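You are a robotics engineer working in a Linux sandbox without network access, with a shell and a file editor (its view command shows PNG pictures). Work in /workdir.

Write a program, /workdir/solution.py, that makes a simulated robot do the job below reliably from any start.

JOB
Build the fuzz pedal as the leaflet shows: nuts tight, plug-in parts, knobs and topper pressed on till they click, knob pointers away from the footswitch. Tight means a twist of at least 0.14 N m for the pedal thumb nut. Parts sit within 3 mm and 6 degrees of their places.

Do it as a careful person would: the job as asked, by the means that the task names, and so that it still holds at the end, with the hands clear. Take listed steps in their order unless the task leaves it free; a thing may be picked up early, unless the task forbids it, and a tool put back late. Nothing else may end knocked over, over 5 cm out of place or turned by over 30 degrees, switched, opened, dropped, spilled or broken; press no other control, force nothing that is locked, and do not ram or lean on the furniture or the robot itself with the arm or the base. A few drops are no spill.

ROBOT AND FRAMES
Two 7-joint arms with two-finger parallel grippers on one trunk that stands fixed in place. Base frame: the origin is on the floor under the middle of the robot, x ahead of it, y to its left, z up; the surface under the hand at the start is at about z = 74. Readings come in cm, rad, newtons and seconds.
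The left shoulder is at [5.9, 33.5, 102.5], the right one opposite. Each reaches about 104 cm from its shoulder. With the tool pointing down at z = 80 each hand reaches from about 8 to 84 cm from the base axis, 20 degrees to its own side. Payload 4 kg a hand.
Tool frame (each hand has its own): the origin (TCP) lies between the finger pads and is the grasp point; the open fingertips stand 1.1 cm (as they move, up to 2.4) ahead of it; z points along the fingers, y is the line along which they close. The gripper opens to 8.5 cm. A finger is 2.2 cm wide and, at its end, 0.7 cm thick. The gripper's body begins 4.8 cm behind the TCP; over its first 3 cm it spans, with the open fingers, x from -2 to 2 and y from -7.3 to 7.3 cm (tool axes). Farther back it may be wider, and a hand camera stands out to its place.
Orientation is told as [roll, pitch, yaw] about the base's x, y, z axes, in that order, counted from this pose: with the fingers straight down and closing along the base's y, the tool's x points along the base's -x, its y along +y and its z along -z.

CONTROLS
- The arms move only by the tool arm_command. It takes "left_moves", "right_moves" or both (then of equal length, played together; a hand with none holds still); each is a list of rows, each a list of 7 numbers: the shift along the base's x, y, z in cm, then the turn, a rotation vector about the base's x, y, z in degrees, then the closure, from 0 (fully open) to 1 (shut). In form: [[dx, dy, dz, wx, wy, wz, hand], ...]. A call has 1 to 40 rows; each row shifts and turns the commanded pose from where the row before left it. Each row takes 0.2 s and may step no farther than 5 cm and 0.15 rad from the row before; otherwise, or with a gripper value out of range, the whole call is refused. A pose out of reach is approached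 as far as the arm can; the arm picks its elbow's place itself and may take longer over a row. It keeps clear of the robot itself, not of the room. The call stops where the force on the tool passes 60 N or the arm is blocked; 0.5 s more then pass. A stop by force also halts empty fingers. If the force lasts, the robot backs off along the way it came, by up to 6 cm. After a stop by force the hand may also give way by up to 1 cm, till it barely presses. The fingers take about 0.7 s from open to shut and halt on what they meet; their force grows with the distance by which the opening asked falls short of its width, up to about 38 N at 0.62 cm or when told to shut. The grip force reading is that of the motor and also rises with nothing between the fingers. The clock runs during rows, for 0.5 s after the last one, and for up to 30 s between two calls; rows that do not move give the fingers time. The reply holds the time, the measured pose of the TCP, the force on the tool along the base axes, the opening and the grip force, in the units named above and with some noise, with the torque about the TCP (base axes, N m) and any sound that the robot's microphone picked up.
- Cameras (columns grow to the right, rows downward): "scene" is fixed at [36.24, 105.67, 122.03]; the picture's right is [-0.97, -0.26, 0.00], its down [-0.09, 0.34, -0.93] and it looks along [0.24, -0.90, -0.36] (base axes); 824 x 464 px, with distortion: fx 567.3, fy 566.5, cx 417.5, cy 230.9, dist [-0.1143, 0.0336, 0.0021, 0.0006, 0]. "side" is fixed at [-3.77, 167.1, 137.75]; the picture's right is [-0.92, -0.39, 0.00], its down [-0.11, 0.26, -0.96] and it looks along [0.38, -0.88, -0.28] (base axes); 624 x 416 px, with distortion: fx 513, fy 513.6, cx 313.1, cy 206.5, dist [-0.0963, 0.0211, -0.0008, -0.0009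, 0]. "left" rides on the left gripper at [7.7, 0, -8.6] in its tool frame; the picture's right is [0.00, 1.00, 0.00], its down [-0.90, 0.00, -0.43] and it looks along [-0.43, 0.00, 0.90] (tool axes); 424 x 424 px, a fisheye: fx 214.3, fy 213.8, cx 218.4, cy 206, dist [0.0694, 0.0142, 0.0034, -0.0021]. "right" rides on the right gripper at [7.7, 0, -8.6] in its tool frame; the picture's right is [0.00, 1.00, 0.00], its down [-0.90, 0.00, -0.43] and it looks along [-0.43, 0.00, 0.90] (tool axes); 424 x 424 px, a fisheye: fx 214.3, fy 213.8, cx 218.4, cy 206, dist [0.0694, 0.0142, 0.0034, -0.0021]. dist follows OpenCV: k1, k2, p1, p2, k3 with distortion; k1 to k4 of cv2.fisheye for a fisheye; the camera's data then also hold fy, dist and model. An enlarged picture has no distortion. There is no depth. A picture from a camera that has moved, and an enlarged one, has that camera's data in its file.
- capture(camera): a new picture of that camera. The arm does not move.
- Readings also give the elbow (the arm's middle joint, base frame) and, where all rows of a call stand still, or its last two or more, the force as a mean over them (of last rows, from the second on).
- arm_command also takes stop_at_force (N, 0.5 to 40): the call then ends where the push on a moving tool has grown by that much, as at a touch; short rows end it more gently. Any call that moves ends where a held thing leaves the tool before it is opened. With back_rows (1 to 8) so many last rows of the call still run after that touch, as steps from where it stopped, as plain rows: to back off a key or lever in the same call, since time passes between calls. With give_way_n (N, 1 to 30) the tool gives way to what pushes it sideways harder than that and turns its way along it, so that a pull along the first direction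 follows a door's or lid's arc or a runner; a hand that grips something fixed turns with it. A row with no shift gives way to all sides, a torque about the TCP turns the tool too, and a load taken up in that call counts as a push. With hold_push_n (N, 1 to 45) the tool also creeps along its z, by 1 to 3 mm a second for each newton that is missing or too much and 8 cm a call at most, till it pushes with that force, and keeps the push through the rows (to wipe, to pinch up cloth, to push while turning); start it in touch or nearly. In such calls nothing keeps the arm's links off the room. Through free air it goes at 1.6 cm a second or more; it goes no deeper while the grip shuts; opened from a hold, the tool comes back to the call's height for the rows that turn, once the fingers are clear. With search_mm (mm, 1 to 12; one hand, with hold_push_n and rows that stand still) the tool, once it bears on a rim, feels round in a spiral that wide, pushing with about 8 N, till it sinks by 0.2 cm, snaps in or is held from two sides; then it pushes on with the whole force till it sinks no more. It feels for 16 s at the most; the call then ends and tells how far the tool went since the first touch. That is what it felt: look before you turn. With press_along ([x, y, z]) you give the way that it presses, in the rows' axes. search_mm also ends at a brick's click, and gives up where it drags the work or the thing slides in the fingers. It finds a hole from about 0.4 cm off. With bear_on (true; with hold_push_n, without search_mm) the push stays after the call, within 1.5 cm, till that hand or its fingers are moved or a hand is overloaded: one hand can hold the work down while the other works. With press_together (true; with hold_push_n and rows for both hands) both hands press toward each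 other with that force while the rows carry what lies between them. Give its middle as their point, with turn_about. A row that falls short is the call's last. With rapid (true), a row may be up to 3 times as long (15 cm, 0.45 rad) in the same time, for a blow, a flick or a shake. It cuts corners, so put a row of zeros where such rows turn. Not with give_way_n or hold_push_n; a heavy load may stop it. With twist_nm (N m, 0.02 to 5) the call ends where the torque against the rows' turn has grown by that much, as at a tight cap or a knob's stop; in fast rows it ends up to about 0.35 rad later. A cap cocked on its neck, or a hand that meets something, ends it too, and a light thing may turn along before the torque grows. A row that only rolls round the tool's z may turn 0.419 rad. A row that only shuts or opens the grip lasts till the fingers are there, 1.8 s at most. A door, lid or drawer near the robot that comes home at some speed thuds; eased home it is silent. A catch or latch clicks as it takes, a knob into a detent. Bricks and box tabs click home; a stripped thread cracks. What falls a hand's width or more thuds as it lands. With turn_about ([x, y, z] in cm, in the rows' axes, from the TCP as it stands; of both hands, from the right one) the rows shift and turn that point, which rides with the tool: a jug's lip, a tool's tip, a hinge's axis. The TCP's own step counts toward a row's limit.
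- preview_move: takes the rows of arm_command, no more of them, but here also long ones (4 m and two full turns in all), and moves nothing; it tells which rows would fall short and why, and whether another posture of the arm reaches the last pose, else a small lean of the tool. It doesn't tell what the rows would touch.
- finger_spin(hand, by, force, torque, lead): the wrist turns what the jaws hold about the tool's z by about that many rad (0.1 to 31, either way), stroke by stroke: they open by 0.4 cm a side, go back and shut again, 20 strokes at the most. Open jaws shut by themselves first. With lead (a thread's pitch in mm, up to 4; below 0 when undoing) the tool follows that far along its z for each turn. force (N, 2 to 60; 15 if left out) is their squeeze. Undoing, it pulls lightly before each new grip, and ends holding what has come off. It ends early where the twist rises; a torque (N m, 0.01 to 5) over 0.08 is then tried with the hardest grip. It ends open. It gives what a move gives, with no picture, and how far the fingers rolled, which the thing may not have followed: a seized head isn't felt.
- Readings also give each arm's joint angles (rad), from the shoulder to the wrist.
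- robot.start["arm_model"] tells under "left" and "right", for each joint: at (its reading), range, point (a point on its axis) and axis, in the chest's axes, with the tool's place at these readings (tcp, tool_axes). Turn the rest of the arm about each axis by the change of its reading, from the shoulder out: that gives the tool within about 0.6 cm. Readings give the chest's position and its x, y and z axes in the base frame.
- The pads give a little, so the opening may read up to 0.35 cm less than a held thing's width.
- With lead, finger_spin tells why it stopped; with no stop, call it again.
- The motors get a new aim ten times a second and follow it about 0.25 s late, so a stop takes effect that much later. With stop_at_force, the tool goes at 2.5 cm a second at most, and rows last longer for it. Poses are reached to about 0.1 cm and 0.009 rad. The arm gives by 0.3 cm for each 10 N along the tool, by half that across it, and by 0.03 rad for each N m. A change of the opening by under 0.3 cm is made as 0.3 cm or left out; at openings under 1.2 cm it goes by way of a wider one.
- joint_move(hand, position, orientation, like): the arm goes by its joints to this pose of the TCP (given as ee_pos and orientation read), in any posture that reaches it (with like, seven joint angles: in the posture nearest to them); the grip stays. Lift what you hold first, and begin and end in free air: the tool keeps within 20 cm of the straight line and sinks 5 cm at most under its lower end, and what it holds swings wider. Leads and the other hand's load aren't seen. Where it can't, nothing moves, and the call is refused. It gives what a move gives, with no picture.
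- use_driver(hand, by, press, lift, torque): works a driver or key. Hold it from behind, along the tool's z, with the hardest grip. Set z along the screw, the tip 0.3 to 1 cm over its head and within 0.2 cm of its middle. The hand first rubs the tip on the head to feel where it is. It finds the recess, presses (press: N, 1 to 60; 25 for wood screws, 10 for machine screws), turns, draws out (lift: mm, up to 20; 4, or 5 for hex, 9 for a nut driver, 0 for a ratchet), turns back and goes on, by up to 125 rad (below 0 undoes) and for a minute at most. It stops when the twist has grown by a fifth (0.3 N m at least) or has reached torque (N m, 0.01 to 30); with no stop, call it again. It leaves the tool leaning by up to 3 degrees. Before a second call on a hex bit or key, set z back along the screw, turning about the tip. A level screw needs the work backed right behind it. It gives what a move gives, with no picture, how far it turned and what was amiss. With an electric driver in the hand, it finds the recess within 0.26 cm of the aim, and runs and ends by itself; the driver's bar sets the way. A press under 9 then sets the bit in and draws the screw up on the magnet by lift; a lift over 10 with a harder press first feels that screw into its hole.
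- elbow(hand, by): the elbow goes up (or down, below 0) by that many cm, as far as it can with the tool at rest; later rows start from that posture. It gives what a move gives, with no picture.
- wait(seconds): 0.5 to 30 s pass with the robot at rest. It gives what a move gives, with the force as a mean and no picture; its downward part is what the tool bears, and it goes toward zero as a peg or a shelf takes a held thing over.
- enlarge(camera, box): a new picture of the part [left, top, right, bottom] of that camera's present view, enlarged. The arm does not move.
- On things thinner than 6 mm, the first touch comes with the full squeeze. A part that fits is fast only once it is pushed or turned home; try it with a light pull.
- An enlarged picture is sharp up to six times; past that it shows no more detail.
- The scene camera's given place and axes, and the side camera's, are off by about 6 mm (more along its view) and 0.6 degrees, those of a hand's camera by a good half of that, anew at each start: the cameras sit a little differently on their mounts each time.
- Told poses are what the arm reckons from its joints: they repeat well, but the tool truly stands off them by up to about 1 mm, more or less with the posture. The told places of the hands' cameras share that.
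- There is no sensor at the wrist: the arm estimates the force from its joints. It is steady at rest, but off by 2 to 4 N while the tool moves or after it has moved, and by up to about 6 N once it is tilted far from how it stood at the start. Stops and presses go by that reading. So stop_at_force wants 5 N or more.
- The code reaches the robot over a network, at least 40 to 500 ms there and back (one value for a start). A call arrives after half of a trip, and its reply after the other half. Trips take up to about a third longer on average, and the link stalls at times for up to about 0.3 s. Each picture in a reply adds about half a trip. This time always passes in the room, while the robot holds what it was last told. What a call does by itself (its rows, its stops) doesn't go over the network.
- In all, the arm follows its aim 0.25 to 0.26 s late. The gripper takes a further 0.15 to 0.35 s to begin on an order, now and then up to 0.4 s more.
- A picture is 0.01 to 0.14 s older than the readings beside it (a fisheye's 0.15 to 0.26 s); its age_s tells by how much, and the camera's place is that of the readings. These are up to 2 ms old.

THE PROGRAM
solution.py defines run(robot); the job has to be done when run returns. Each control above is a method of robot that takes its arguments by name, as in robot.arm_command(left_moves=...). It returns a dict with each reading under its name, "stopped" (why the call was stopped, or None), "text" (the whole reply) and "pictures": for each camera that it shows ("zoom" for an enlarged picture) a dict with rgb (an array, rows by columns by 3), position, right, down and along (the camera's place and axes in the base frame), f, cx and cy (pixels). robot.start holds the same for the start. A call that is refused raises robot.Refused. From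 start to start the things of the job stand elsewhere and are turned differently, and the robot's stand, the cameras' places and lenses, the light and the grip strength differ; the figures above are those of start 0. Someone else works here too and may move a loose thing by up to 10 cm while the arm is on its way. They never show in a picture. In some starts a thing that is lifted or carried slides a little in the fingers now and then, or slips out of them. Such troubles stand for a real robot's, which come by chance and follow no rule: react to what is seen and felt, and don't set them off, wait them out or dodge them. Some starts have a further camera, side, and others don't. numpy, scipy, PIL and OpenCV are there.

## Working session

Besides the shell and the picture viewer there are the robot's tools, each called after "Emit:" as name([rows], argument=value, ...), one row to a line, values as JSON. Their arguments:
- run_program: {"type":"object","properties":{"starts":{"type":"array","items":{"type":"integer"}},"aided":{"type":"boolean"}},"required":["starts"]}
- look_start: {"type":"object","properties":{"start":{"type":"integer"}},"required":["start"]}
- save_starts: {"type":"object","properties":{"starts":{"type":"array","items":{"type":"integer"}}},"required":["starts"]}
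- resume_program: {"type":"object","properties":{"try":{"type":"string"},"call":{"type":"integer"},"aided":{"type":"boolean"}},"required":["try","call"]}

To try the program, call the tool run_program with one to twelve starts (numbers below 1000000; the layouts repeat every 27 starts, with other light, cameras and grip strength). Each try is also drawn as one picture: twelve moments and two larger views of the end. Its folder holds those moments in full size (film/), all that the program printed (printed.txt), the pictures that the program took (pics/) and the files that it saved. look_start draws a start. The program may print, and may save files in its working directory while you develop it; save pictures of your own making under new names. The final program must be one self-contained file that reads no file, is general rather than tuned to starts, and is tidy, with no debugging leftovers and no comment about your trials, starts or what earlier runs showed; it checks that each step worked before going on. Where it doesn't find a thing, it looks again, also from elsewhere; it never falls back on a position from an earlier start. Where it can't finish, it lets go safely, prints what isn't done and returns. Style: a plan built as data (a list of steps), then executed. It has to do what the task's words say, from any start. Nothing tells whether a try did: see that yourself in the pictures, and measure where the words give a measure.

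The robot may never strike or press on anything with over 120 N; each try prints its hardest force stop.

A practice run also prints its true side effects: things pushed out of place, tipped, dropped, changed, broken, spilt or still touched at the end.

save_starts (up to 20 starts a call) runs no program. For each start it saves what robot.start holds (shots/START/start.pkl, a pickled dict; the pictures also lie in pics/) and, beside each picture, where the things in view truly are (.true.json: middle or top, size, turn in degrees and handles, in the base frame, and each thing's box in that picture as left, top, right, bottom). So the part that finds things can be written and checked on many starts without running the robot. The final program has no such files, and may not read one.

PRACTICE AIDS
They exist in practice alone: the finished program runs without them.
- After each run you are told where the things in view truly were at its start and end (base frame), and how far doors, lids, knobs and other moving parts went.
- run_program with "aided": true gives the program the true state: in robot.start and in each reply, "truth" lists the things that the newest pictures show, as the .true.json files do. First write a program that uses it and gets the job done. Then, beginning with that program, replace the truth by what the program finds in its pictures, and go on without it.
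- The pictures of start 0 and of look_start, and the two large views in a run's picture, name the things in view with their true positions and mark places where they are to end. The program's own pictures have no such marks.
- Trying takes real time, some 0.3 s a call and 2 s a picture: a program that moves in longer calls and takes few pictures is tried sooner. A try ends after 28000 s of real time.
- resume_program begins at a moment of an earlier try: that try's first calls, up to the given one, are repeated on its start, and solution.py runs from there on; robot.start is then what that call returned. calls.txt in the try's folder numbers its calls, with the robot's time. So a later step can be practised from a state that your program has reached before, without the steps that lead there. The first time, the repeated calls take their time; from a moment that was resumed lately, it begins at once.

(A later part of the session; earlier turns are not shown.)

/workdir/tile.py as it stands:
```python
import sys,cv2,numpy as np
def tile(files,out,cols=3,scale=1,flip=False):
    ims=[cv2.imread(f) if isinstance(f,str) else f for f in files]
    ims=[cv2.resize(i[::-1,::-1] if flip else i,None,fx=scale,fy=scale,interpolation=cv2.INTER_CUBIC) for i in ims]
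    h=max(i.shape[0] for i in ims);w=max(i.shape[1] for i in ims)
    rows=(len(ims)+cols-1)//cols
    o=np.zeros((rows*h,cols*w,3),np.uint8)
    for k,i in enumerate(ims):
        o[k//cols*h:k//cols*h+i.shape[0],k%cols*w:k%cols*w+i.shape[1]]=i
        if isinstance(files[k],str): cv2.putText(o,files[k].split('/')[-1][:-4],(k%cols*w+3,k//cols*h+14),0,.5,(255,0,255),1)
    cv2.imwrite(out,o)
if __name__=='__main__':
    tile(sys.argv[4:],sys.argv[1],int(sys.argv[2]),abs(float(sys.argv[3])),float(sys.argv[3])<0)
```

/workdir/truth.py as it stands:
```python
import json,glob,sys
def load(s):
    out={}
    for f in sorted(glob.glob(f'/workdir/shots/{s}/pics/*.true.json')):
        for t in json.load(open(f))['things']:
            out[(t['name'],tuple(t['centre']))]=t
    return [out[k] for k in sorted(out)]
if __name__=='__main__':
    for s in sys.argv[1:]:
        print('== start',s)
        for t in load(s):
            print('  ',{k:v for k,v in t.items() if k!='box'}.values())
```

```bash
cd /workdir && cat src/p30_hands.py src/p40_bench.py
```

```text
# ---------------------------------------------------------------------------- arms and cameras

TOOL_DOWN = np.diag([-1.0, 1.0, -1.0])
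MOUNT = pose([7.69, 0, -8.59], np.stack([Y, unit([-0.9027, 0, -0.4303]), unit([-0.4303, 0, 0.9027])], 1))
UPPER_ARM, FOREARM, WRIST_TO_TCP = 42.1, 31.4, 31.0
FULL_STRETCH = 72.6


class Trouble(Exception):
    """A step did not go as it should."""


class OutOfReach(Trouble):
    """An arm cannot get where it would have to be."""


class Rig:
    """The robot and its latest readings."""

    def __init__(self, robot):
        self.robot, self.readings = robot, dict(robot.start)
        self.hands = [Hand(self, "left"), Hand(self, "right")]
        self.carry_level = 88.0

    def call(self, control, **arguments):
        try:
            reply = getattr(self.robot, control)(**arguments)
        except self.robot.Refused as refusal:
            raise Trouble(f"{control} was refused: {refusal}") from None
        self.readings.update(reply)
        return reply


class Hand:
    def __init__(self, rig, name):
        self.rig, self.name = rig, name
        self.side = 1 if name == "left" else -1
        self.shoulder = np.add(rig.readings["arm_model"][name]["point"][1], rig.readings["chest position"])
        self.lens = rig.readings["pictures"][name]
        self.mount, self.aim, self.closure = MOUNT, self.pose, 0.0
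        self.home = pose(self.shoulder + [40, 12 * self.side, -2], tool_axes(0, 10 * DEG))

    def reading(self, what):
        return np.array(self.rig.readings[f"{self.name}_{what}"], float)

    @property
    def pose(self):
        return pose(self.reading("ee_pos"), Rotation.from_euler("xyz", self.reading("orientation")).as_matrix() @ TOOL_DOWN)

    @property
    def opening(self):
        return float(self.reading("opening"))

    # The arm, taken with its elbow up.

    def forearm(self, position, pointing):
        """The forearm's axes (up, across, along) and the distance from shoulder to wrist."""
        span = position - WRIST_TO_TCP * pointing - self.shoulder
        stretch, out = np.linalg.norm(span), unit(span)
        dip = np.arccos(np.clip((FOREARM ** 2 + stretch ** 2 - UPPER_ARM ** 2) / (2 * FOREARM * stretch), -1, 1))
        up = unit(Z - out[2] * out)
        along, up = np.cos(dip) * out - np.sin(dip) * up, np.sin(dip) * out + np.cos(dip) * up
        return np.stack([up, np.cross(along, up), along], 1), stretch

    def untwisted(self, position, pointing):
        axes = self.forearm(position, pointing)[0]
        return rot(turn_between(axes[:, 2], pointing)) @ axes

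    def twist(self, T):
        """The tool's roll against the forearm: 0 with the camera on top."""
        return yaw_of(self.untwisted(T[:3, 3], T[:3, 2]).T @ T[:3, 0])

    def strain(self, T):
        """How near a pose is to the ends of the arm's range: 0 when easy, infinite when beyond."""
        axes, stretch = self.forearm(T[:3, 3], T[:3, 2])
        up, across, along = T[:3, 2] @ axes
        bend, twist = np.arccos(np.clip(along, -1, 1)), self.twist(T)
        last_joint = twist + np.arctan(across / (-up + 1e-9)) * min(1, bend / 0.5)
        excess = np.array([(stretch - 69) / (FULL_STRETCH - 69), (38 - stretch) / 8, (bend - 1.7) / 0.25,
                           (max(abs(twist), abs(last_joint)) - 2.0) / 0.75])
        if excess.max() > 1:
            return np.inf
        return float((np.maximum(excess, 0) ** 2).sum() + max(0, 1 - bend / 0.3) * 0.5)

    def sweep(self, start, end, twist):
        """Poses from start to end, one a row, that never roll the wrist past its stop."""
        swing, target = turn_between(start[:3, 2], end[:3, 2]), self.twist(end)

        def between(s):
            position = start[:3, 3] + s * (end[:3, 3] - start[:3, 3])
            axes = self.untwisted(position, rot(s * swing) @ start[:3, 2])
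            return pose(position, axes @ rot((twist + s * (target - twist)) * Z))

        count = max(1, int(np.ceil(max(gap(start, end) / 4.5, np.linalg.norm(swing) / 0.14))))
        while True:
            poses = [start] + [between((k + 1) / count) for k in range(count)]
            worst = max(np.linalg.norm(rotvec(inv(a) @ b)) for a, b in zip(poses, poses[1:])) / 0.145
            if worst <= 1:
                return poses[1:]
            count = max(count + 1, int(count * worst))

    def present_twist(self):
        joints = self.reading("joint angles")
        felt = joints[4] + self.side * joints[6] if self.side > 0 else -joints[4] - joints[6]
        twist = self.twist(self.aim)
        return twist + 2 * np.pi * round((felt - twist) / (2 * np.pi))

    def overhead(self, T):
        """The pose at carrying height above T, drawn in toward the shoulder if the arm is too short."""
        T = shifted(T, max(0.0, self.rig.carry_level - T[2, 3]) * Z)
        while self.forearm(T[:3, 3], T[:3, 2])[1] > FULL_STRETCH:
            T = shifted(T, 0.3 * unit(flat(self.shoulder + WRIST_TO_TCP * T[:3, 2] - T[:3, 3])))
        return T

    # Commands.

    def follow(self, poses, rest=0, **options):
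        """Sends the tool through the poses and tells why it was stopped, if it was."""
        poses = list(poses) + [poses[-1] if poses else self.aim] * rest
        for first in range(0, len(poses), 40):
            rows, start = [], self.aim
            for before, T in zip([start] + poses[first:], poses[first:first + 40]):
                turn = rotvec(T[:3, :3] @ before[:3, :3].T) / DEG
                rows.append([*map(float, T[:3, 3] - before[:3, 3]), *map(float, turn), self.closure])
            reply = self.rig.call("arm_command", **{f"{self.name}_moves": rows}, **options)
            self.aim, stopped = T, reply["stopped"]
            if stopped and "row's line" in stopped or not stopped and "hold_push_n" in options:
                way = unit(options.get("press_along", T[:3, 3] - start[:3, 3]))
                self.aim = shifted(T, way * (way @ (self.pose[:3, 3] - T[:3, 3])))
            elif stopped:
                self.aim = self.pose
            if gap(self.aim, self.pose) > 1.5 or np.linalg.norm(rotvec(inv(self.aim) @ self.pose)) > 0.1:
                self.aim = self.pose
            if stopped:
                return stopped
        return None

    def slide(self, T, step=2.5, rest=0, **options):
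        """Goes straight to a pose nearby."""
        return self.follow(straight(self.aim, T, step), rest, **options)

    def travel(self, T, rest=3):
        """Goes up to carrying height, across and down to a pose, with the other hand out of the way."""
        for other in self.rig.hands:
            if other is not self and gap(other.aim, other.home) > 1:
                other.go_over(other.home)
        self.go_over(T, rest)

    def go_over(self, T, rest=0):
        start, end = self.overhead(self.aim), self.overhead(T)
        poses = self.sweep(start, end, self.present_twist())
        if gap(self.aim, start) > 0.1:
            poses = straight(self.aim, start, 3.5) + [start] + poses
        if gap(end, T) > 0.1:
            poses = poses + [end] + straight(end, T, 3)
        stopped = self.follow(poses, rest)
        if stopped:
            raise Trouble(f"the {self.name} hand was stopped on its way: {stopped}")

    def viewpoint(self, target, eye):
        """A tool pose that has the camera at eye, or as near it as the arm gets, and shows the target."""
        azimuth = yaw_of(eye - self.shoulder)
        for back in np.arange(0, 40, 1.5):
            place = eye - back * heading(azimuth)
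            for tilt in np.array([15, 20, 25, 30, 35, 40]) * DEG:
                axes = tool_axes(azimuth, tilt)
                T = pose(place - axes @ self.mount[:3, 3], axes)
                if self.strain(T) < 0.7 and angle(target - place, T[:3, 2]) < 46 * DEG:
                    return T
        raise OutOfReach(f"the {self.name} hand cannot look at {np.round(target, 1)}")

    def set_opening(self, width, now=True):
        self.closure = float(np.clip(1 - width / FULL_OPENING, 0, 1))
        if now:
            self.follow([self.aim])

    def calibrate(self):
        """Finds how the camera really sits on its mount from where it sees the finger pads."""
        toward = unit(MOUNT[:3, 3])
        for shift in (0 * X, -12 * X, 10 * X - 12 * self.side * Y):
            self.go_over(shifted(self.home, shift))
            views = []
            for width in (1.8, FULL_OPENING):
                self.set_opening(width)
                self.follow([], 2)
                tip, half = tip_of(self.opening), self.opening / 2 + 1
                view = self.look(at(self.pose, list(itertools.product((-1.1, 1.1), (-half, half), (tip, tip - 3.8)))), 0.5)
                view.camera, view.screens = MOUNT, []
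                views.append(view)
            pads = [pad_marks(view.opening) for view in views]
            depths = [pose(d * toward) for d in np.arange(-1.4, 1.4, 0.08)]
            start = scan(views, pads, depths, lattice(1.1, 0, 0.04) @ rot(turn_between(Z, toward)).T, 0.05)[0][1]
            fits = [fit(views, pads, shifted(start, d * Z), 0.12, (0.5, 0.5, 0.5, 0.012, 0.012, 0.012), np.eye(4))
                    for d in np.arange(-0.6, 0.61, 0.15)]
            result = max(fits, key=lambda each: each.score)
            if result.score > 0.7:
                self.mount = inv(result.pose) @ MOUNT
                return
        raise Trouble(f"the {self.name} camera does not show the finger pads clearly")

    def look(self, points, margin=0.0):
        """An enlarged picture of the given places."""
        tool = self.pose
        camera = tool @ self.mount
        p = at(inv(camera), np.atleast_2d(points))
        p = np.concatenate([p + margin * d for d in (X, -X, Y, -Y)])
        off_axis = np.maximum(np.hypot(p[:, 0], p[:, 1]), 1e-6)
        theta = np.arctan2(off_axis, p[:, 2])
        bent = theta * np.polyval([*self.lens["dist"][::-1], 1], theta ** 2)
        uv = p[:, :2] * (self.lens["f"] * bent / off_axis)[:, None] + [self.lens["cx"], self.lens["cy"]]
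        size = len(self.lens["rgb"])
        half = np.clip(np.ptp(uv, axis=0).max() / 2, size / 12, size / 2.6)
        middle = np.clip((uv.min(0) + uv.max(0)) / 2, half, size - half)
        box = [round(float(v)) for v in (*(middle - half), *(middle + half))]
        picture = self.rig.call("enlarge", camera=self.name, box=box)["pictures"]["zoom"]
        return View(picture, camera, tool, self.opening)


def straight(start, end, step):
    shift, turn = end[:3, 3] - start[:3, 3], rotvec(end[:3, :3] @ start[:3, :3].T)
    count = max(1, int(np.ceil(max(np.linalg.norm(shift) / step, np.linalg.norm(turn) / 0.1))))
    return [pose(start[:3, 3] + s * shift, rot(s * turn) @ start[:3, :3]) for s in np.arange(1, count + 1) / count]


def tool_axes(azimuth, tilt):
    """The tool leaning by tilt, its fingers pointing along azimuth, the camera on top."""
    return rot((azimuth + np.pi) * Z) @ rot(tilt * Y) @ TOOL_DOWN



# ---------------------------------------------------------------------------- what is where

TABLE_GUESS = 74.0
NEAR_TILES = [(59, 42), (80, 42), (80, 21), (59, 21), (59, 0), (80, 0), (59, -42), (80, -42), (80, -21), (59, -21)]
WIDER_SEARCH = [([], 0.5), ([(98, -35)], 0.5), ([], 0.2), ([(80, -60), (59, -60), (98, 35), (80, 60), (59, 60)], 0.2), ([], 0.1)]
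KNOWN = 0.52


@dataclass(eq=False)
class Thing:
    """A part or fixture. aligned is false for a knob whose pointer has not been seen."""
    kind: Kind
    pose: np.ndarray
    aligned: bool = True

    @property
    def place(self):
        return self.pose[:3, 3]


class Bench:
    """Keeps track of the parts, the pedal and whatever else is in the way, and looks for them."""

    def __init__(self, rig):
        self.rig = rig
        self.mat = Thing(MAT, pose([0, 0, TABLE_GUESS + MAT_THICKNESS]))
        self.pedal, self.built = None, [(BASE, np.eye(4))]
        self.loose, self.fixtures, self.tiles, self.examined = [], [], [], []
        self.clutter = np.zeros(EXTENT, np.float32)

    @property
    def things(self):
        in_pedal = [] if self.pedal is None else [Thing(kind, self.pedal @ seat) for kind, seat in self.built]
        return self.loose + self.fixtures + in_pedal

    @property
    def table(self):
        return self.mat.place[2] - MAT_THICKNESS

    def ground(self, place):
        """The height of the mat or the table at a place."""
        return self.table + MAT_THICKNESS * (abs(at(inv(self.mat.pose), place)[:2]) < MAT_HALF).all()

    def heights(self, things):
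        """A map of how high the given things, the mat and the clutter stand on the bench."""
        chart = np.full(EXTENT, self.table, np.float32)
        solids = [at(thing.pose, corners) for thing in things + [self.mat]
                  for corners in thing.kind.shape.corners + PRONGS.get(thing.kind, [])]
        for corners in sorted(solids, key=lambda points: points[:, 2].max()):
            paint(chart, corners, float(corners[:, 2].max()))
        return np.maximum(chart, self.clutter + np.float32(self.table))

    # Pictures.

    def nearer_hand(self, place):
        return min(self.rig.hands, key=lambda hand: np.linalg.norm(hand.shoulder - place))

    def picture(self, hand, points, margin, ignore=()):
        """An enlarged picture of some places that knows which things stand before them."""
        view = hand.look(points, margin)
        probes = (np.atleast_2d(points)[:, None] + lattice(margin, 0, margin / 3)).reshape(-1, 3)
        for thing in self.things:
            back = inv(thing.pose)
            if thing not in ignore and thing.kind not in ignore and thing.kind is not RESTS:
                if thing.kind.shape.hides(at(back, probes), at(back, view.eye), 0).any():
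                    view.screens.append((thing.kind.shape, thing.pose))
        return view

    def pictures(self, hand, points, margin, eyes, ignore=()):
        """Pictures from several sides; the eyes are counted outward, leftward and upward from the places."""
        middle = np.atleast_2d(points).mean(0)
        outward = rot(yaw_of(middle - hand.shoulder) * Z)
        views = []
        for eye in eyes:
            hand.travel(hand.viewpoint(middle, middle + outward @ eye))
            views.append(self.picture(hand, points, margin, ignore))
        return views

    # The whole bench.

    def photograph(self, middles):
        for middle in middles:
            place = np.array([*middle, self.mat.place[2] + 0.2])
            hand = self.rig.hands[0 if middle[1] >= 0 else 1]
            hand.travel(hand.viewpoint(place, place + [-2, 0, 32]))
            self.tiles.append(Tile(hand.look(place + lattice(12.5, 0, 12.5)), middle, place[2]))

    def survey(self):
        """Looks over the bench and finds the mat, the pedal and the big parts."""
        self.tiles, self.examined = [], []
        self.photograph(NEAR_TILES)
        self.read_survey()

    def read_survey(self):
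        masks, views = colour_masks(mosaic(self.tiles)[0]), [tile.view for tile in self.tiles]
        first = self.pedal is None
        if first:
            self.mat.pose = find_mat(self.tiles, masks, self.mat.place[2]).pose
        about_mat = paint(np.zeros(EXTENT, np.uint8), at(self.mat.pose, lattice(1, 0, 1) * [19, 50, 0]), 1) > 0
        in_pedal = [kind for kind, _ in self.built if kind in PLATES]
        self.loose = [thing for thing in self.loose if thing.kind not in PLATES]
        for kind, (half, height) in PLATES.items():
            if kind in in_pedal[:-1] or kind is HOLDER and not first:
                continue
            height = PLATES[BASE][1] if kind in in_pedal else height
            _, T = best_patch(masks[kind.colours[0]] & about_mat, half, np.arange(-90, 90, 5) * DEG, kind is FRAME)
            found = find_plate(views, kind, shifted(T, (self.mat.place[2] + height) * Z), either_way=True)
            if found.score < 0.4:
                continue
            if kind in in_pedal:
                self.pedal = level(found.pose) if first else nearest_alike(kind, level(found.pose), self.pedal)
            else:
                (self.fixtures if kind is HOLDER else self.loose).append(Thing(kind, found.pose))
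            if first and kind in (BOARD, FACE):
                self.fixtures.append(Thing(RESTS, level(shifted(found.pose, (self.mat.place[2] - found.pose[2, 3]) * Z))))
        if self.pedal is None:
            raise Trouble("the pedal's base is not to be seen")

    def strangers(self):
        """The map of what is neither mat nor table nor a known thing."""
        rgb, source = mosaic(self.tiles)
        masks = colour_masks(rgb)
        strange = (source >= 0) & ~(masks["wood"] | masks["gold"])
        for number, tile in enumerate(self.tiles):
            strange[tile.window] &= ~(tile.cover(self.things, 0.6) & (source[tile.window] == number))
        strange = paint(strange.astype(np.uint8), at(self.mat.pose, lattice(1, 0, 1) * [16.5, 38.5, 0]), 0)
        strange[:cells(self.mat.place - (MAT_HALF[0] + 2) * X)[0]] = 0
        return strange

    def map_clutter(self):
        """Takes whatever is strange to rise steeply from its rim."""
        strange = cv2.morphologyEx(self.strangers(), cv2.MORPH_OPEN, disc(0.15))
        strange = ndimage.binary_fill_holes(cv2.morphologyEx(strange, cv2.MORPH_CLOSE, disc(0.5))).astype(np.uint8)
        depth = cv2.distanceTransform(strange, cv2.DIST_L2, 3) * CELL
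        self.clutter = np.where(strange, 0.8 + 2.5 * depth, 0).astype(np.float32)

    def spots(self):
        """Places that may hold a small part, the likeliest first."""
        pieces, _ = ndimage.label(cv2.dilate(self.strangers(), disc(0.4)))
        long = [0] + [max(s.stop - s.start for s in box) * CELL > 7 for box in ndimage.find_objects(pieces)]
        sprawling = cv2.dilate(ndimage.binary_fill_holes(np.array(long, bool)[pieces]).astype(np.uint8), disc(0.6))
        ranked = []
        for tile in self.tiles:
            for strength, place in tile.spots(self.things):
                beyond = np.linalg.norm(place - tile.middle) - min(np.linalg.norm(place - t.middle) for t in self.tiles)
                on_mat = at(inv(self.mat.pose), place)[:2]
                corner, off_table = np.linalg.norm(abs(on_mat) - MAT_HALF) < 1.3, on_mat[0] < -MAT_HALF[0] - 4.5
                doubt = (4 if sprawling[cells(place)] or off_table else 1.7 if corner else 1) * (1 + beyond / 15)
                ranked.append((strength / doubt, place, tile.view.eye))
        return sorted(ranked, key=lambda entry: -entry[0])

    # Small parts.

    def examine(self, place, kinds=SMALL_KINDS, hand=None):
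        """Looks closely at a place from three sides and notes the small part that lies there, if any."""
        place = np.array([*place[:2], self.table + 1.3])
        eyes = [(-3, 7, 21), (-3, -7, 21), (6, 0, 21)]
        views = self.pictures(hand or self.nearer_hand(place), place, 2.8, eyes, ignore=SMALL_KINDS)
        fits = recognise(views, place, kinds)
        if not fits or fits[0][1].score < KNOWN:
            return None
        kind, result = fits[0]
        thing = Thing(kind, self.at_rest(views, kind, result.pose))
        if kind in KNOBS:
            turn = pointer_of(views, thing.pose)
            thing.aligned = turn is not None and thing.pose[2, 2] > 0.95
            thing.pose = thing.pose @ pose(axes=rot((turn or 0) * Z))
        self.loose = [t for t in self.loose if t.kind in PLATES or gap(t.pose, thing.pose) > 0.9] + [thing]
        return thing

    def at_rest(self, views, kind, T):
        """Sets a fitted part square on the mat or the table if it is nearly so."""
        upward = T[2, :3]
        axis = int(abs(upward).argmax())
        ideal = np.sign(upward[axis]) * np.eye(3)[axis]
        if kind.round and abs(upward[2]) < 0.7:
            ideal = unit(unit(flat(upward)) - TAPER.get(kind, 0) * Z)
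        if angle(upward, ideal) > (8 if kind.round else 5) * DEG:
            return T
        square = T @ pose(axes=rot(turn_between(ideal, upward)))
        lowest = at(square, kind.shape.skin)[:, 2].min()
        supports = [z for z in (self.table, self.table + MAT_THICKNESS) if abs(z - lowest) < 0.3]
        square = shifted(square, (supports[0] - lowest if supports else 0) * Z)
        return fit(views, kind.shape, square, 0.1, (0.3, 0.3, 0.001, 0.0001, 0.0001, 0.1)).pose

    def lacking(self, wanted):
        return [kind for kind in SMALL_KINDS if wanted.count(kind) > sum(thing.kind is kind for thing in self.loose)]

    def search(self, wanted, least):
        """Examines the spots of at least the given strength till no wanted small part is lacking."""
        misses = 0
        for strength, place, eye in self.spots():
            if strength < least or misses == 8 or not self.lacking(wanted):
                break
            explained = any(t.kind.shape.hides(at(inv(t.pose), [place]), at(inv(t.pose), eye), 0.4)[0] for t in self.loose)
            if not explained and all(np.linalg.norm(place - other) > 1.5 for other in self.examined):
                try:
                    found = self.examine(place)
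                except OutOfReach:
                    found = None
                if not found or np.linalg.norm(flat(found.place - place)) > 0.5:
                    self.examined.append(place)
                misses += not found
        return not self.lacking(wanted)

    def take_stock(self, wanted):
        """Finds all the parts that are still wanted, looking farther out if need be."""
        self.survey()
        for middles, least in WIDER_SEARCH:
            self.photograph(middles)
            if self.search(wanted, least):
                break
        self.map_clutter()


def nearest_alike(kind, T, reference):
    """Of the poses in which a part looks the same as in T, the one turned least from the reference."""
    alike = [T] + [T @ pose(axes=rot(np.pi * axis)) for axis in kind.same]
    if kind.round and kind not in KNOBS:
        alike = [pose(A[:3, 3], rot(turn_between(reference[:3, 2], A[:3, 2])) @ reference[:3, :3]) for A in alike]
    return max(alike, key=lambda A: np.trace(A[:3, :3].T @ reference[:3, :3]))
```

```bash
cd /workdir && cat src/p50_grasps.py; cat rec.py mx.py d2.py off.py build.py
```

```text
# ---------------------------------------------------------------------------- how to hold a part

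AZIMUTHS = np.arange(24) * 15 * DEG
TILTS = np.arange(-55, 56, 5) * DEG
STEEPEST = 58 * DEG
CLEARANCE = 0.08
HOVER = 4.0

# Where the middle of a grip may lie on the pad: across it, and inward from its tip.
ON_PAD = np.array(list(itertools.product(np.arange(-6, 7) * 0.15, np.arange(-4, 8) * 0.15)))

# For round parts: the width, and the stretch of the axis along which the pads touch.
BARRELS = {SPACER: (1.4, -0.6, 0.6), NUT: (2.07, -0.3, 0.6), TRANSISTOR: (0.95, -0.5, 0.57), TOPPER: (2.45, -0.6, 0.6),
           **{knob: (2.12, -0.9, 0.88) for knob in KNOBS}}


@dataclass(eq=False)
class Grip:
    """A way to pinch a part, in its own axes: the patch is where the pads may touch, around the middle."""
    middle: np.ndarray
    jaw: np.ndarray
    width: float
    patch: np.ndarray
    size: float
    cost: float = 0.0


def flat_grip(middle, jaw, width, first, second, cost=0.0):
    """A grip on two flat faces that reach as far as the vectors first and second."""
    steps = np.linspace(-0.9, 0.9, 9)
    patch = np.array([a * first + b * second for a in steps for b in steps])
    size = 2.4 * np.sqrt(np.linalg.norm(first) * np.linalg.norm(second))
    return Grip(np.array(middle, float), jaw, width, patch, size, cost)


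def grips(kind, T):
    """The ways to pinch a part that lies in the pose T."""
    if kind.round:
        width, low, high = BARRELS[kind]
        line, upward = np.linspace(low - high, high - low, 21)[:, None] / 2 * Z, T[2, :3]
        if abs(upward[2]) > 0.995:
            jaws = [unit(flat(heading(azimuth) @ T[:3, :3])) for azimuth in AZIMUTHS[:12]]
        else:
            jaws = [rot(roll * DEG * Z) @ unit(np.cross(Z, upward)) for roll in (0, -15, 15, -30, 30)]
        found = [Grip((low + high) / 2 * Z, jaw, width, line, high - low) for jaw in jaws]
        ends = np.concatenate([kind.shape.skin] + PRONGS.get(kind, []))[:, 2]
        return found + [flat_grip((ends.max() + ends.min()) / 2 * Z, Z, np.ptp(ends), 0.3 * width * X, 0.3 * width * Y, 1.0)]
    if kind is MODULE:
        return [flat_grip(0 * Z, Y, 2.2, 0.6 * X, 0.65 * Z), flat_grip(0 * Z, X, 1.2, 1.1 * Y, 0.65 * Z),
                flat_grip(-0.25 * Z, Z, 1.8, 0.8 * Y, 0.2 * X, 1.0)]
    if kind is BATTERY:
        return [flat_grip(0 * Z, Y, 4.8, 1.3 * X, 0.85 * Z), flat_grip(0 * Z, X, 2.6, 1.3 * Y, 0.85 * Z),
                flat_grip(0 * Z, Z, 1.7, 1.3 * Y, 1.3 * X)]
    if kind is BOARD:
        return [flat_grip((*FOOTSWITCH, BOARD_TOP + 0.9), Y, 1.8, 0.9 * X, 0.9 * Z)]
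    if kind is FRAME:
        return [flat_grip((x, y, 3.2), Y, 0.25, 1.0 * X, 0.8 * Z, abs(x) / 8) for x in (-4, -3, 0, 3, 4) for y in (-6.375, 6.375)]
    return [flat_grip((0.5, 0, FACE_TOP + 2.05), rot(roll * DEG * Y) @ X, 0.7, 0.9 * Y, rot(roll * DEG * Y) @ (0.8 * Z), abs(roll) / 40)
            for roll in (0, -10, 10, -20, 20, -30, 30)]


def pad_places(width):
    return np.stack([ON_PAD[:, 0], 0 * ON_PAD[:, 0], tip_of(width) - ON_PAD[:, 1]], 1)


def looseness(grip, held_axes):
    """For each place on the pad, a cost for how little of the grip's patch the pad covers."""
    patch = grip.patch @ held_axes.T
    inside = np.minimum(PAD_HALF - abs(patch[:, 0] + ON_PAD[:, :1]), ON_PAD[:, 1:] - patch[:, 2])
    share = np.clip(inside / 0.12, 0, 1).mean(1)
    covered = grip.size * (share if np.ptp(grip.patch[:, :2]) == 0 else np.sqrt(share))
    cost = 8 * np.maximum(0, 1 - covered / min(grip.size, 2.0)) ** 2 + 0.2 * abs(ON_PAD[:, 0]) + grip.cost
    return np.where(covered > 0.35, cost, np.inf)


@cache
def gripper_points(width, opening):
    """Points on the fingers as they shut from opening to width, and points on the rest of the gripper."""
    boxes, reach = gripper_boxes(opening), tip_of(width) - tip_of(opening)
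    tips = [boxes[k].skin(0.3) + reach * Z for k in (7, 8, 12, 13)]
    rest = [box.skin(1.1 if box.ends[0, 2] > -14 else 2.5) for k, box in enumerate(boxes) if k not in (7, 8, 12, 13)]
    return np.concatenate(tips), np.concatenate(rest)


@dataclass
class Move:
    """A part's way from one pose to another in one grasp; held is its pose in the tool's frame."""
    cost: float
    hand: Hand
    grip: Grip
    held: np.ndarray
    opening: float
    target: np.ndarray


class Planner:
    """Chooses the hand, the grasp and, if one grasp will not do, a place to set the part down in between."""

    def __init__(self, bench, thing, obstacles=None):
        self.bench, self.thing, self.kind = bench, thing, thing.kind
        if obstacles is None:
            obstacles = [t for t in bench.things if t is not thing] + (self.bulk_of(thing) if self.kind in PLATES else [])
        self.chart = bench.heights(obstacles)
        self.charts = [cv2.dilate(self.chart, disc(margin)).ravel() for margin in (0.1, 0.3, 0.8)]
        self.sites = {}

    @staticmethod
    def bulk_of(thing):
        """A big part as an obstacle to the fingers that take it; they may reach under the face plate's handle."""
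        solids = [s for s in thing.kind.shape.solid if thing.kind is not FACE or not isinstance(s, Box) or s.ends[0, 2] < FACE_TOP]
        return [Thing(Kind("bulk", Shape(bulk=solids), ()), thing.pose)]

    def room(self, points, axes, origins, chart):
        """For each origin of the tool, how far the lowest of the points stays over a chart."""
        points = points @ axes.T
        points = points[points[:, 2] < self.bench.table + 14 - origins[:, 2].min()]
        if not len(points):
            return np.full(len(origins), 9.0)
        index = (np.round(points[:, :2] / CELL).astype(np.int32) @ [EXTENT[1], 1])[:, None] + np.ravel_multi_index(cells(origins), EXTENT)
        return (points[:, 2:].astype(np.float32) - chart.take(index, mode="clip")).min(0) + origins[:, 2]

    def site(self, middle, axes, width, opening):
        """For each hand and place on the pad, the cost of having the tool there with the given axes."""
        key = (np.round(middle, 1).tobytes(), np.round(axes * 50).astype(int).tobytes(), width, opening)
        if key not in self.sites:
            self.sites[key] = None
            tool = pose(middle - axes @ [0, 0, tip_of(width)], axes)
            strains = np.array([max(hand.strain(shifted(tool, z * Z)) for z in (0, HOVER)) for hand in self.bench.rig.hands])
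            if strains.min() < np.inf:
                origins = middle - pad_places(width) @ axes.T
                tips, rest = gripper_points(width, opening)
                tight, wide = (self.room(tips, axes, origins, chart) for chart in self.charts[:2])
                body = np.repeat(self.room(rest, axes, origins[1::3], self.charts[2]), 3)
                cost = 1.5 * (wide < CLEARANCE) + 4 * np.maximum(0, 0.2 - tight) + np.maximum(0, 1.2 - body)
                cost = np.where((tight > CLEARANCE) & (body > 0.3), cost + (angle(axes[:, 2], -Z) / STEEPEST) ** 2, np.inf)
                if cost.min() < np.inf:
                    self.sites[key] = 1.5 * strains[:, None] + cost
        return self.sites[key]

    def picks(self, T):
        """The grasps of the part in the pose T: grip, the part's axes in the tool, opening, costs."""
        found = []
        for grip in grips(self.kind, T):
            for sign, tilt in itertools.product((1, -1), TILTS):
                jaw = sign * T[:3, :3] @ grip.jaw
                ahead = unit(jaw[2] * jaw - Z)
                axes = np.stack([np.cross(jaw, ahead), jaw, ahead], 1) @ rot(-tilt * Y)
                if abs(jaw[2]) > 0.55 or -axes[2, 2] < np.cos(STEEPEST):
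                    continue
                for spare, worry in ((1.0, 0.0), (0.6, 1.0)):
                    opening = max(grip.width + spare, 1.25)
                    costs = self.site(at(T, grip.middle), axes, grip.width, opening)
                    if costs is not None:
                        costs = costs + looseness(grip, axes.T @ T[:3, :3]) + worry + 3 * abs(jaw[2]) * (self.kind is not FACE)
                        if costs.min() < np.inf:
                            found.append((grip, axes.T @ T[:3, :3], opening, costs))
        return sorted(found, key=lambda pick: pick[3].min())

    def transfer(self, picks, targets, leaning=None):
        """The cheapest move that takes one of the picks to one of the target poses, or None.

        leaning gives the cost of the tool's axes at the target.
        """
        best, turns = None, np.array([T[:3, :3] for T in targets])
        for grip, held_axes, opening, pick_costs in picks:
            if best and pick_costs.min() >= best.cost:
                break
            tools = turns @ held_axes.T
            for k in np.flatnonzero((-tools[:, 2, 2] > np.cos(STEEPEST)) & (abs(tools[:, 2, 1]) < 0.55)):
                extra = leaning(tools[k]) if leaning else 0.0
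                if extra + pick_costs.min() >= (best.cost if best else np.inf):
                    continue
                costs = self.site(at(targets[k], grip.middle), tools[k], grip.width, max(grip.width + 0.6, 1.25))
                if costs is not None:
                    costs = costs + pick_costs + extra
                    hand, place = np.unravel_index(costs.argmin(), costs.shape)
                    if costs.min() < (best.cost if best else np.inf):
                        held = pose(pad_places(grip.width)[place] - held_axes @ grip.middle, held_axes)
                        best = Move(float(costs.min()), self.bench.rig.hands[hand], grip, held, opening, targets[k])
        return best

    def free_spots(self, keep_out=None):
        """For each hand, the handiest place on the mat with room around it."""
        blocked = abs(self.chart - self.bench.mat.place[2]) > 0.1
        room = cv2.distanceTransform((~blocked).astype(np.uint8), cv2.DIST_L2, 3) * CELL
        if keep_out is not None:
            room[keep_out] = 0
        places = np.argwhere(room[::5, ::5] > self.kind.shape.radius + 1.2) * 5
        points = np.column_stack([places * CELL + CORNER, np.full(len(places), self.bench.mat.place[2])])
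        spots = []
        for hand in self.bench.rig.hands if len(places) else []:
            distance = np.linalg.norm(flat(hand.shoulder) - points * [1, 1, 0], axis=1)
            worth = np.minimum(room[tuple(places.T)], 5.5) - 0.2 * abs(distance - 54) - 0.01 * np.linalg.norm(points - self.thing.place, axis=1)
            spots.append(points[worth.argmax()])
        return spots

    def resting(self, spot, upward):
        """The poses, one for each azimuth, of the part on a spot with the given direction of its own upward."""
        axes = rot(turn_between(upward, Z))
        height = 0.15 - (self.kind.shape.skin @ axes.T)[:, 2].min()
        return [pose(spot + height * Z, rot(azimuth * Z) @ axes) for azimuth in AZIMUTHS]

    def sides(self, picks):
        """The directions in the part that may point up when it is set down."""
        if not self.kind.round:
            return [X, -X] if self.kind is MODULE else [Z, -Z]
        across = [unit(np.cross(grip.jaw, Z)) * s for grip, *_ in picks[:1] for s in (1, -1) if abs(grip.jaw[2]) < 0.5]
        across += [unit(flat(self.thing.pose[2, :3]))] * bool(abs(self.thing.pose[2, 2]) < 0.95)
        lying = [unit(side - TAPER.get(self.kind, 0) * Z) for side in across]
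        return lying if self.kind is TRANSISTOR else [Z] + [-Z] * bool(self.kind.same) + lying

    def route(self, seats, leaning, keep_out=None):
        """The next move toward one of the seats, and whether it ends there."""
        picks = self.picks(self.thing.pose)
        direct = self.transfer(picks, seats, leaning) if self.thing.aligned and keep_out is None else None
        if direct and direct.cost < 6 or self.kind in PLATES:
            return direct, True
        best, best_cost = direct, direct.cost if direct else np.inf
        for spot in self.free_spots(keep_out):
            for upward in self.sides(picks):
                for T in self.resting(spot, upward):
                    move = self.transfer(picks, [T])
                    if move and 2 + 0.6 * move.cost < best_cost:
                        cost = 2 + 0.6 * move.cost + self.onward(T, spot, seats, leaning)
                        if cost < best_cost:
                            best, best_cost = move, cost
        return best, best is direct

    def onward(self, T, spot, seats, leaning):
        """Roughly what it costs to get the part from a pose between moves to its seat."""
        T = shifted(T, -0.15 * Z)
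        upright = self.kind.round and abs(T[2, 2]) > 0.99
        if upright and self.kind not in KNOBS or upright and not self.thing.aligned:
            return 1.0
        picks = self.picks(T)
        move = self.transfer(picks, seats, leaning) if self.kind not in KNOBS or upright else None
        if move or upright:
            return move.cost if move else 20.0
        move = self.transfer(picks[:6], self.resting(spot, Z)) if self.kind not in PRONGS else None
        return 4 + 0.6 * move.cost if move else 30.0


def seat_poses(kind, T):
    """The poses in which a part counts as being in the pose T."""
    alike = [T] + [T @ pose(axes=rot(np.pi * axis)) for axis in kind.same]
    if kind.round and kind not in KNOBS:
        alike = [pose(A[:3, 3], rot(azimuth * Z) @ np.diag([1, 1, 1] if A[2, 2] > 0 else [1, -1, -1])) for A in alike for azimuth in AZIMUTHS]
    return alike


def in_good_view(axes):
    """The cost of the tool's axes at a seat: the camera should look down on it."""
    return 2 * max(0.0, 0.25 - axes[2, 0]) + 10 * max(0.0, -0.2 - axes[2, 0])


def straight_down(axes):
    return 0.0 if -axes[2, 2] > 0.9995 else np.inf
import pickle as _pickle, time as _time
class Rec:
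    """dev only: logs every call, and every view"""
    def __init__(s,robot):
        s._r=robot;s.start=robot.start
        if 'arm_model' not in s.start or 'left' not in s.start.get('pictures',{}):
            base=_pickle.load(open(globals().get('BASE','/workdir/shots/0/start.pkl'),'rb'));s.start={**base,**robot.start,'pictures':base['pictures']}
        s.Refused=robot.Refused;s.n=0;s.f=open('log.pkl','wb');s.last=robot.start;s.truth={};s.t0=_time.time()
        s._put('start',{},robot.start)
    def _put(s,name,k,r):
        q={a:b for a,b in r.items() if a!='pictures'}
        _pickle.dump((s.n,name,k,q),s.f);s.f.flush()
        s.last=r
    def __getattr__(s,name):
        def f(**k):
            r=getattr(s._r,name)(**k);s.n+=1;s._put(name,k,r);return r
        return f
_views=open('views.pkl','wb')
_look=Hand.look
def _rlook(self,*a,**k):
    v=_look(self,*a,**k);r=self.rig.robot
    v.n=r.n
    import sys as _s
    _pickle.dump(dict(n=r.n,hand=self.name,tag=globals().get('TAG') or _s._getframe(1).f_code.co_name,camera=v.camera,tool=v.tool,opening=v.opening,f=v.f,cx=v.centre[0],cy=v.centre[1],truth=r.last.get('truth'),jpg=cv2.imencode('.png',v.rgb)[1]),_views);_views.flush()
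    return v
Hand.look=_rlook
np.set_printoptions(precision=3,suppress=True,linewidth=200)
TAG=''
def G(c,az,tilt,off=(0,0,0)):
    R=tool_axes(az*DEG,tilt*DEG);return pose(np.array(c,float)-R@np.array(off,float),R)
def go(h,T,rest=0):
    r=h.follow(h.sweep(h.aim,T,h.present_twist()),rest)
    if r:print('STOP',r)
def up(h,z):
    h.slide(shifted(h.aim,(z-h.aim[2,3])*Z),4)
def hop(h,T,z=90,rest=0):
    up(h,max(z,h.aim[2,3]));go(h,shifted(T,(max(z,T[2,3])-T[2,3])*Z));h.slide(T,4,rest)
def say(h,w,ref=None):
    r=h.rig.readings;p=h.pose
    snd=[l for l in r['text'].split('\n') if not l.startswith(('t:','left_','right_','chest','left joints','right joints'))]
    print(h.rig.robot.n,w,'t%.1f'%r['t'],'pos',p[:3,3]-(0 if ref is None else ref[:3,3]),'F',h.reading('force'),'M',h.reading('torque'),'w',h.opening,h.reading('gripper_force'),'|',' '.join(snd)[:330].replace('the force on the tool changed by as much as was asked; the commanded pose now lies on the row\'s line, as far along as the tool got','FORCE'))
def snap(h,pts,m,tag):
    global TAG
    TAG=tag;return h.look(pts,m)
def tru(rig,*names):
    for t in rig.readings.get('truth') or []:
        if any(n in t['name'] for n in names):print('   T',t['name'],t['centre'],t['yaw'],t['tilt'])
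FIXL=pose([-0.127,0.288,-0.328],rot(np.array([-0.045,-0.407,0.031])*DEG))
def wiggle(h,about,r=.1,yaw=.4,n=24,push=6,**k):
    b=h.aim;P=[]
    for i in range(1,n+1):
        e=min(1,i/3,(n-i)/3)
        P.append(shifted(turned(b,e*yaw*DEG*np.sin(i*.53)*Z,np.array(about,float)),e*r*np.array([np.sin(i*1.31),np.sin(i*.83),0])))
    return h.follow(P,hold_push_n=push,press_along=[0,0,-1],**k)
WANT=[SPACER]*4+[NUT]*4+[TRANSISTOR]*2+[MODULE,BATTERY,TOPPER]+KNOBS
_rec=recognise
def recognise(views,place,kinds):
    t=_time.process_time();f=_rec(views,place,kinds)
    LOG.write(f'{views[0].n} rec {place[:2].round(1)} '+' '.join('%s %.2f;'%(k.name,r.score) for k,r in f[:2])+' %.1fs\n'%(_time.process_time()-t));LOG.flush()
    FITS.append((views[0].n,place,[(k.name,r.pose,r.score) for k,r in f]))
    return f
LOG=open('dev.txt','w');FITS=[]
def run(robot):
    global TAG
    rig=Rig(Rec(robot));L,R=rig.hands
    R.calibrate();L.calibrate()
    B=Bench(rig);B.take_stock(WANT)
    L.travel(L.viewpoint(np.array([95,0,85.]),np.array([70,5,105.])));TAG='leaflet';L.look([[90,-30,75],[90,30,75],[100,0,100]])
    _pickle.dump(dict(mounts=[L.mount,R.mount],mat=B.mat.pose,pedal=B.pedal,loose=[(t.kind.name,t.pose,t.aligned) for t in B.loose],fixtures=[(t.kind.name,t.pose) for t in B.fixtures],clutter=B.clutter.astype(np.float16),fits=FITS),open('stock.pkl','wb'))
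    print('lacking',[k.name for k in B.lacking(WANT)],len(FITS),'real %d cpu %d'%(_time.time()-rig.robot.t0,_time.process_time()))
from dv import *
import time,sys
from types import SimpleNamespace as NS
def load_bench(d):
    s=int(d.split('start')[1]);S=pickle.load(open(d+'/stock.pkl','rb'))
    rig=Rig(NS(start=pickle.load(open(f'/workdir/shots/{s%27}/start.pkl','rb'))));B=Bench(rig)
    B.mat.pose=S['mat'];B.pedal=S['pedal'];B.clutter=S['clutter'].astype(np.float32)
    B.loose=[Thing(KIND[n],T,a) for n,T,a in S['loose']];B.fixtures=[Thing(KIND[n],T) for n,T in S['fixtures']]
    return B
def tilt_of(R):return round(np.arcsin(R[2,0])/DEG)
def az_of(R):return round(yaw_of(np.cross(R[:,1],Z)*-1)/DEG)
def desc(m,T):
    a=(T@inv(m.held))[:3,:3];b=(m.target@inv(m.held))[:3,:3];g=at(m.held,m.grip.middle)
    return f'{m.hand.name[0]} c{m.cost:.1f} {az_of(a)}/{tilt_of(a)}>{az_of(b)}/{tilt_of(b)} ({g[0]:.2f},{tip_of(m.grip.width)-g[2]:.2f})'
STEPS=[(SPACER,(*p,.6),1.0) for p in POSTS]+[(BOARD,(0,0,0),0),(MODULE,(.6,0,2.61),0)]+[(TRANSISTOR,(*p,2.56),0) for p in SOCKETS]+[(BATTERY,(-2.6,0,2.21),0),(FRAME,(0,0,0),0),(FACE,(0,0,0),0),None]+[(NUT,(*p,4.8),0) for p in POSTS]+[(TOPPER,(-5.8,0,5.6),0)]+[(k,(*p,5.4),0) for k,p in zip(KNOBS,POTS)]
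if __name__=='__main__':
  for d in sys.argv[1:]:
    B=load_bench(d);print('==',d)
    for st in STEPS:
        if st is None:B.pedal=shifted(B.pedal,[62-B.pedal[0,3],0,0]);continue
        k,p,lift=st;th=[t for t in B.loose if t.kind is k][0];t0=time.time();out=f'{k.name[:10]} t{angle(th.pose[:3,2],Z)/DEG:.0f}:'
        for it in range(4):
            m,done=Planner(B,th).route(seat_poses(k,shifted(B.pedal@pose(p),lift*Z)),straight_down if k is NUT else in_good_view)
            if m is None:out+=' NONE';break
            out+=' '+desc(m,th.pose)
            if done:break
            out+=f' stage({m.target[0,3]:.0f},{m.target[1,3]:.0f}) t{angle(m.target[:3,2],Z)/DEG:.0f};'
            th.pose=shifted(m.target,-.15*Z);th.aligned=True
        B.loose.remove(th);B.built.append((k,pose(p)))
        print(out,'%.0fs'%(time.time()-t0))
import glob,sys,os
def text(extra=None):
    t=''.join(open(f).read() for f in sorted(glob.glob('/workdir/src/p*.py')))
    return t
if __name__=='__main__':
    t=text()
    open('/workdir/lib.py','w').write(t)
    if len(sys.argv)>1:
        for a in sys.argv[1:]:
            if a!='final': t+='\n\n'+open(a).read()
        open('/workdir/solution.py','w').write(t.rstrip()+'\n')
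```

View /workdir/start0/pics/000_scene.png

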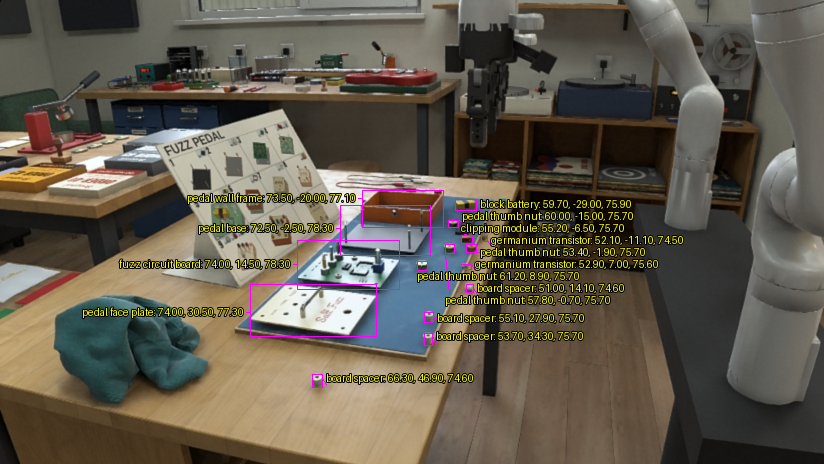

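```bash
cd /workdir && cat dv.py; python3 truth.py 0; ls runs | tail -30; ls runs/017_start0
```

```text
from lib import *
import pickle,glob
from tile import tile
np.set_printoptions(precision=3,suppress=True,linewidth=170)
def told(p):
    R=np.stack([p['right'],p['down'],p['along']],1);u,_,vt=np.linalg.svd(R)
    return pose(p['position'],u@vt)
NOM=pose([7.69,0,-8.59],np.stack([[0,1,0],unit([-.9027,0,-.4303]),unit([-.4303,0,.9027])],1))
def oldview(f,opening=8.53,fix=np.eye(4)):
    p=pickle.load(open(f,'rb'));c=told(p)
    return View(p,c@fix,c@inv(NOM),opening)
def draw(v,items,scale=2,crop=None,gamma=.8):
    im=cv2.resize((255*(v.rgb[...,::-1]/255.)**gamma).astype(np.uint8),None,fx=scale,fy=scale,interpolation=cv2.INTER_CUBIC)
    allp=[]
    for k,(s,T) in enumerate(items):
        _,uv,_=v.outline(s,T)
        for u in (uv+.5)*scale-.5:
            cv2.circle(im,tuple(int(round(a*16)) for a in u),12,[(255,0,255),(0,255,255),(0,0,255),(255,255,0)][k%4],-1,cv2.LINE_AA,4);allp.append(u)
    if crop and allp:
        c=((np.min(allp,0)+np.max(allp,0))/2).astype(int)
        im=cv2.getRectSubPix(im,(crop,crop),(float(c[0]),float(c[1])))
    return im
def loadall(f):
    out=[]
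    with open(f,'rb') as h:
        while True:
            try:out.append(pickle.load(h))
            except EOFError:return out
def run_dir(k):
    return sorted(glob.glob(f'/workdir/runs/{int(k):03d}_*'))[-1] if str(k).isdigit() else k
def views(d):
    out=[]
    for r in loadall(run_dir(d)+'/views.pkl'):
        r['rgb']=cv2.imdecode(r.pop('jpg'),1)
        v=View(r,r['camera'],r['tool'],r['opening']);v.n=r['n'];v.tag=r['tag'];v.hand=r['hand'];v.truth=r['truth'];out.append(v)
    return out
def log(d):return loadall(run_dir(d)+'/log.pkl')
def label(im,t):
    im=np.ascontiguousarray(im).copy();cv2.putText(im,str(t),(3,14),0,.5,(255,0,255),1);return im
def sheet(V,out='pics/a.png',cols=4,scale=1):tile([label(v.rgb[...,::-1],f'{v.n} {v.tag}') for v in V],out,cols,scale)
def iviews(d):
    with open(run_dir(d)+'/views.pkl','rb') as h:
        while True:
            try:yield pickle.load(h)
            except EOFError:return
def mk(r):
    r=dict(r);r['rgb']=cv2.imdecode(r.pop('jpg'),1)
    v=View(r,r['camera'],r['tool'],r['opening']);v.n=r['n'];v.tag=r['tag'];v.hand=r['hand'];v.truth=r['truth'];return v
def pick(d,n,count=1):
    out=[]
    for r in iviews(d):
        if r['n']>=n:out.append(mk(r))
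        if len(out)==count:break
    return out
KIND={k.name:k for k in SMALL_KINDS+list(PLATES)+[RESTS]}
== start 0
   dict_values(['block battery', [59.7, -29.0, 75.9], [4.8, 2.6, 1.7], -149.0, 0, [75.1, 76.8]])
   dict_values(['board spacer', [51.0, 14.1, 74.6], [1.4, 1.4, 1.2], -90.0, 90, [73.7, 75.6]])
   dict_values(['board spacer', [53.7, 34.3, 75.7], [1.4, 1.4, 1.2], -49.0, 0, [75.1, 76.3]])
   dict_values(['board spacer', [55.1, 27.9, 75.7], [1.4, 1.4, 1.2], 88.0, 0, [75.1, 76.3]])
   dict_values(['board spacer', [66.3, 46.9, 74.6], [1.4, 1.4, 1.2], -177.0, 0, [74.0, 75.2]])
   dict_values(['clipping module', [55.2, -6.5, 75.7], [2.2, 1.2, 1.8], 18.0, 90, [75.1, 76.3]])
   dict_values(['fuzz circuit board', [74.0, 14.5, 78.3], [12.2, 16.2, 4.7], -90.0, 0, [76.0, 80.7]])
   dict_values(['germanium transistor', [52.1, -11.1, 74.5], [1.0, 1.0, 1.7], 64.0, 90, [74.0, 75.0]])
   dict_values(['germanium transistor', [52.9, 7.0, 75.6], [1.0, 1.0, 1.7], 87.0, 90, [75.0, 76.2]])
   dict_values(['pedal base', [72.5, -2.5, 78.3], [13.0, 17.0, 6.3], -90.0, 0, [75.1, 81.4]])
   dict_values(['pedal face plate', [74.0, 30.5, 77.3], [13.0, 17.0, 2.8], -90.0, 1, [75.8, 78.8]])
   dict_values(['pedal thumb nut', [53.4, -1.9, 75.7], [2.1, 2.1, 1.2], 151.0, 0, [75.1, 76.3]])
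   dict_values(['pedal thumb nut', [57.8, -0.7, 75.7], [2.1, 2.1, 1.2], 170.0, 0, [75.1, 76.3]])
   dict_values(['pedal thumb nut', [60.0, -15.0, 75.7], [2.1, 2.1, 1.2], -41.0, 0, [75.1, 76.3]])
   dict_values(['pedal thumb nut', [61.2, 8.9, 75.7], [2.1, 2.1, 1.2], 140.0, 0, [75.1, 76.3]])
   dict_values(['pedal wall frame', [73.5, -20.0, 77.1], [13.5, 17.0, 4.0], -90.0, 0, [75.1, 79.1]])
003_start0
004_start0
005_start0
006_start0
007_start0
008_start0
009_start0
010_start0
011_start0
012_start0
013_start0
014_start0
015_start0
016_start0
016_start10
016_start2
016_start20
017_start0
017_start1
017_start2
017_start3
017_start4
017_start5
017_start6
017_start7
017_start8
calls.txt
dev.txt
film
film.png
log.pkl
pics
printed.txt
solution.py
stock.pkl
views.pkl
```

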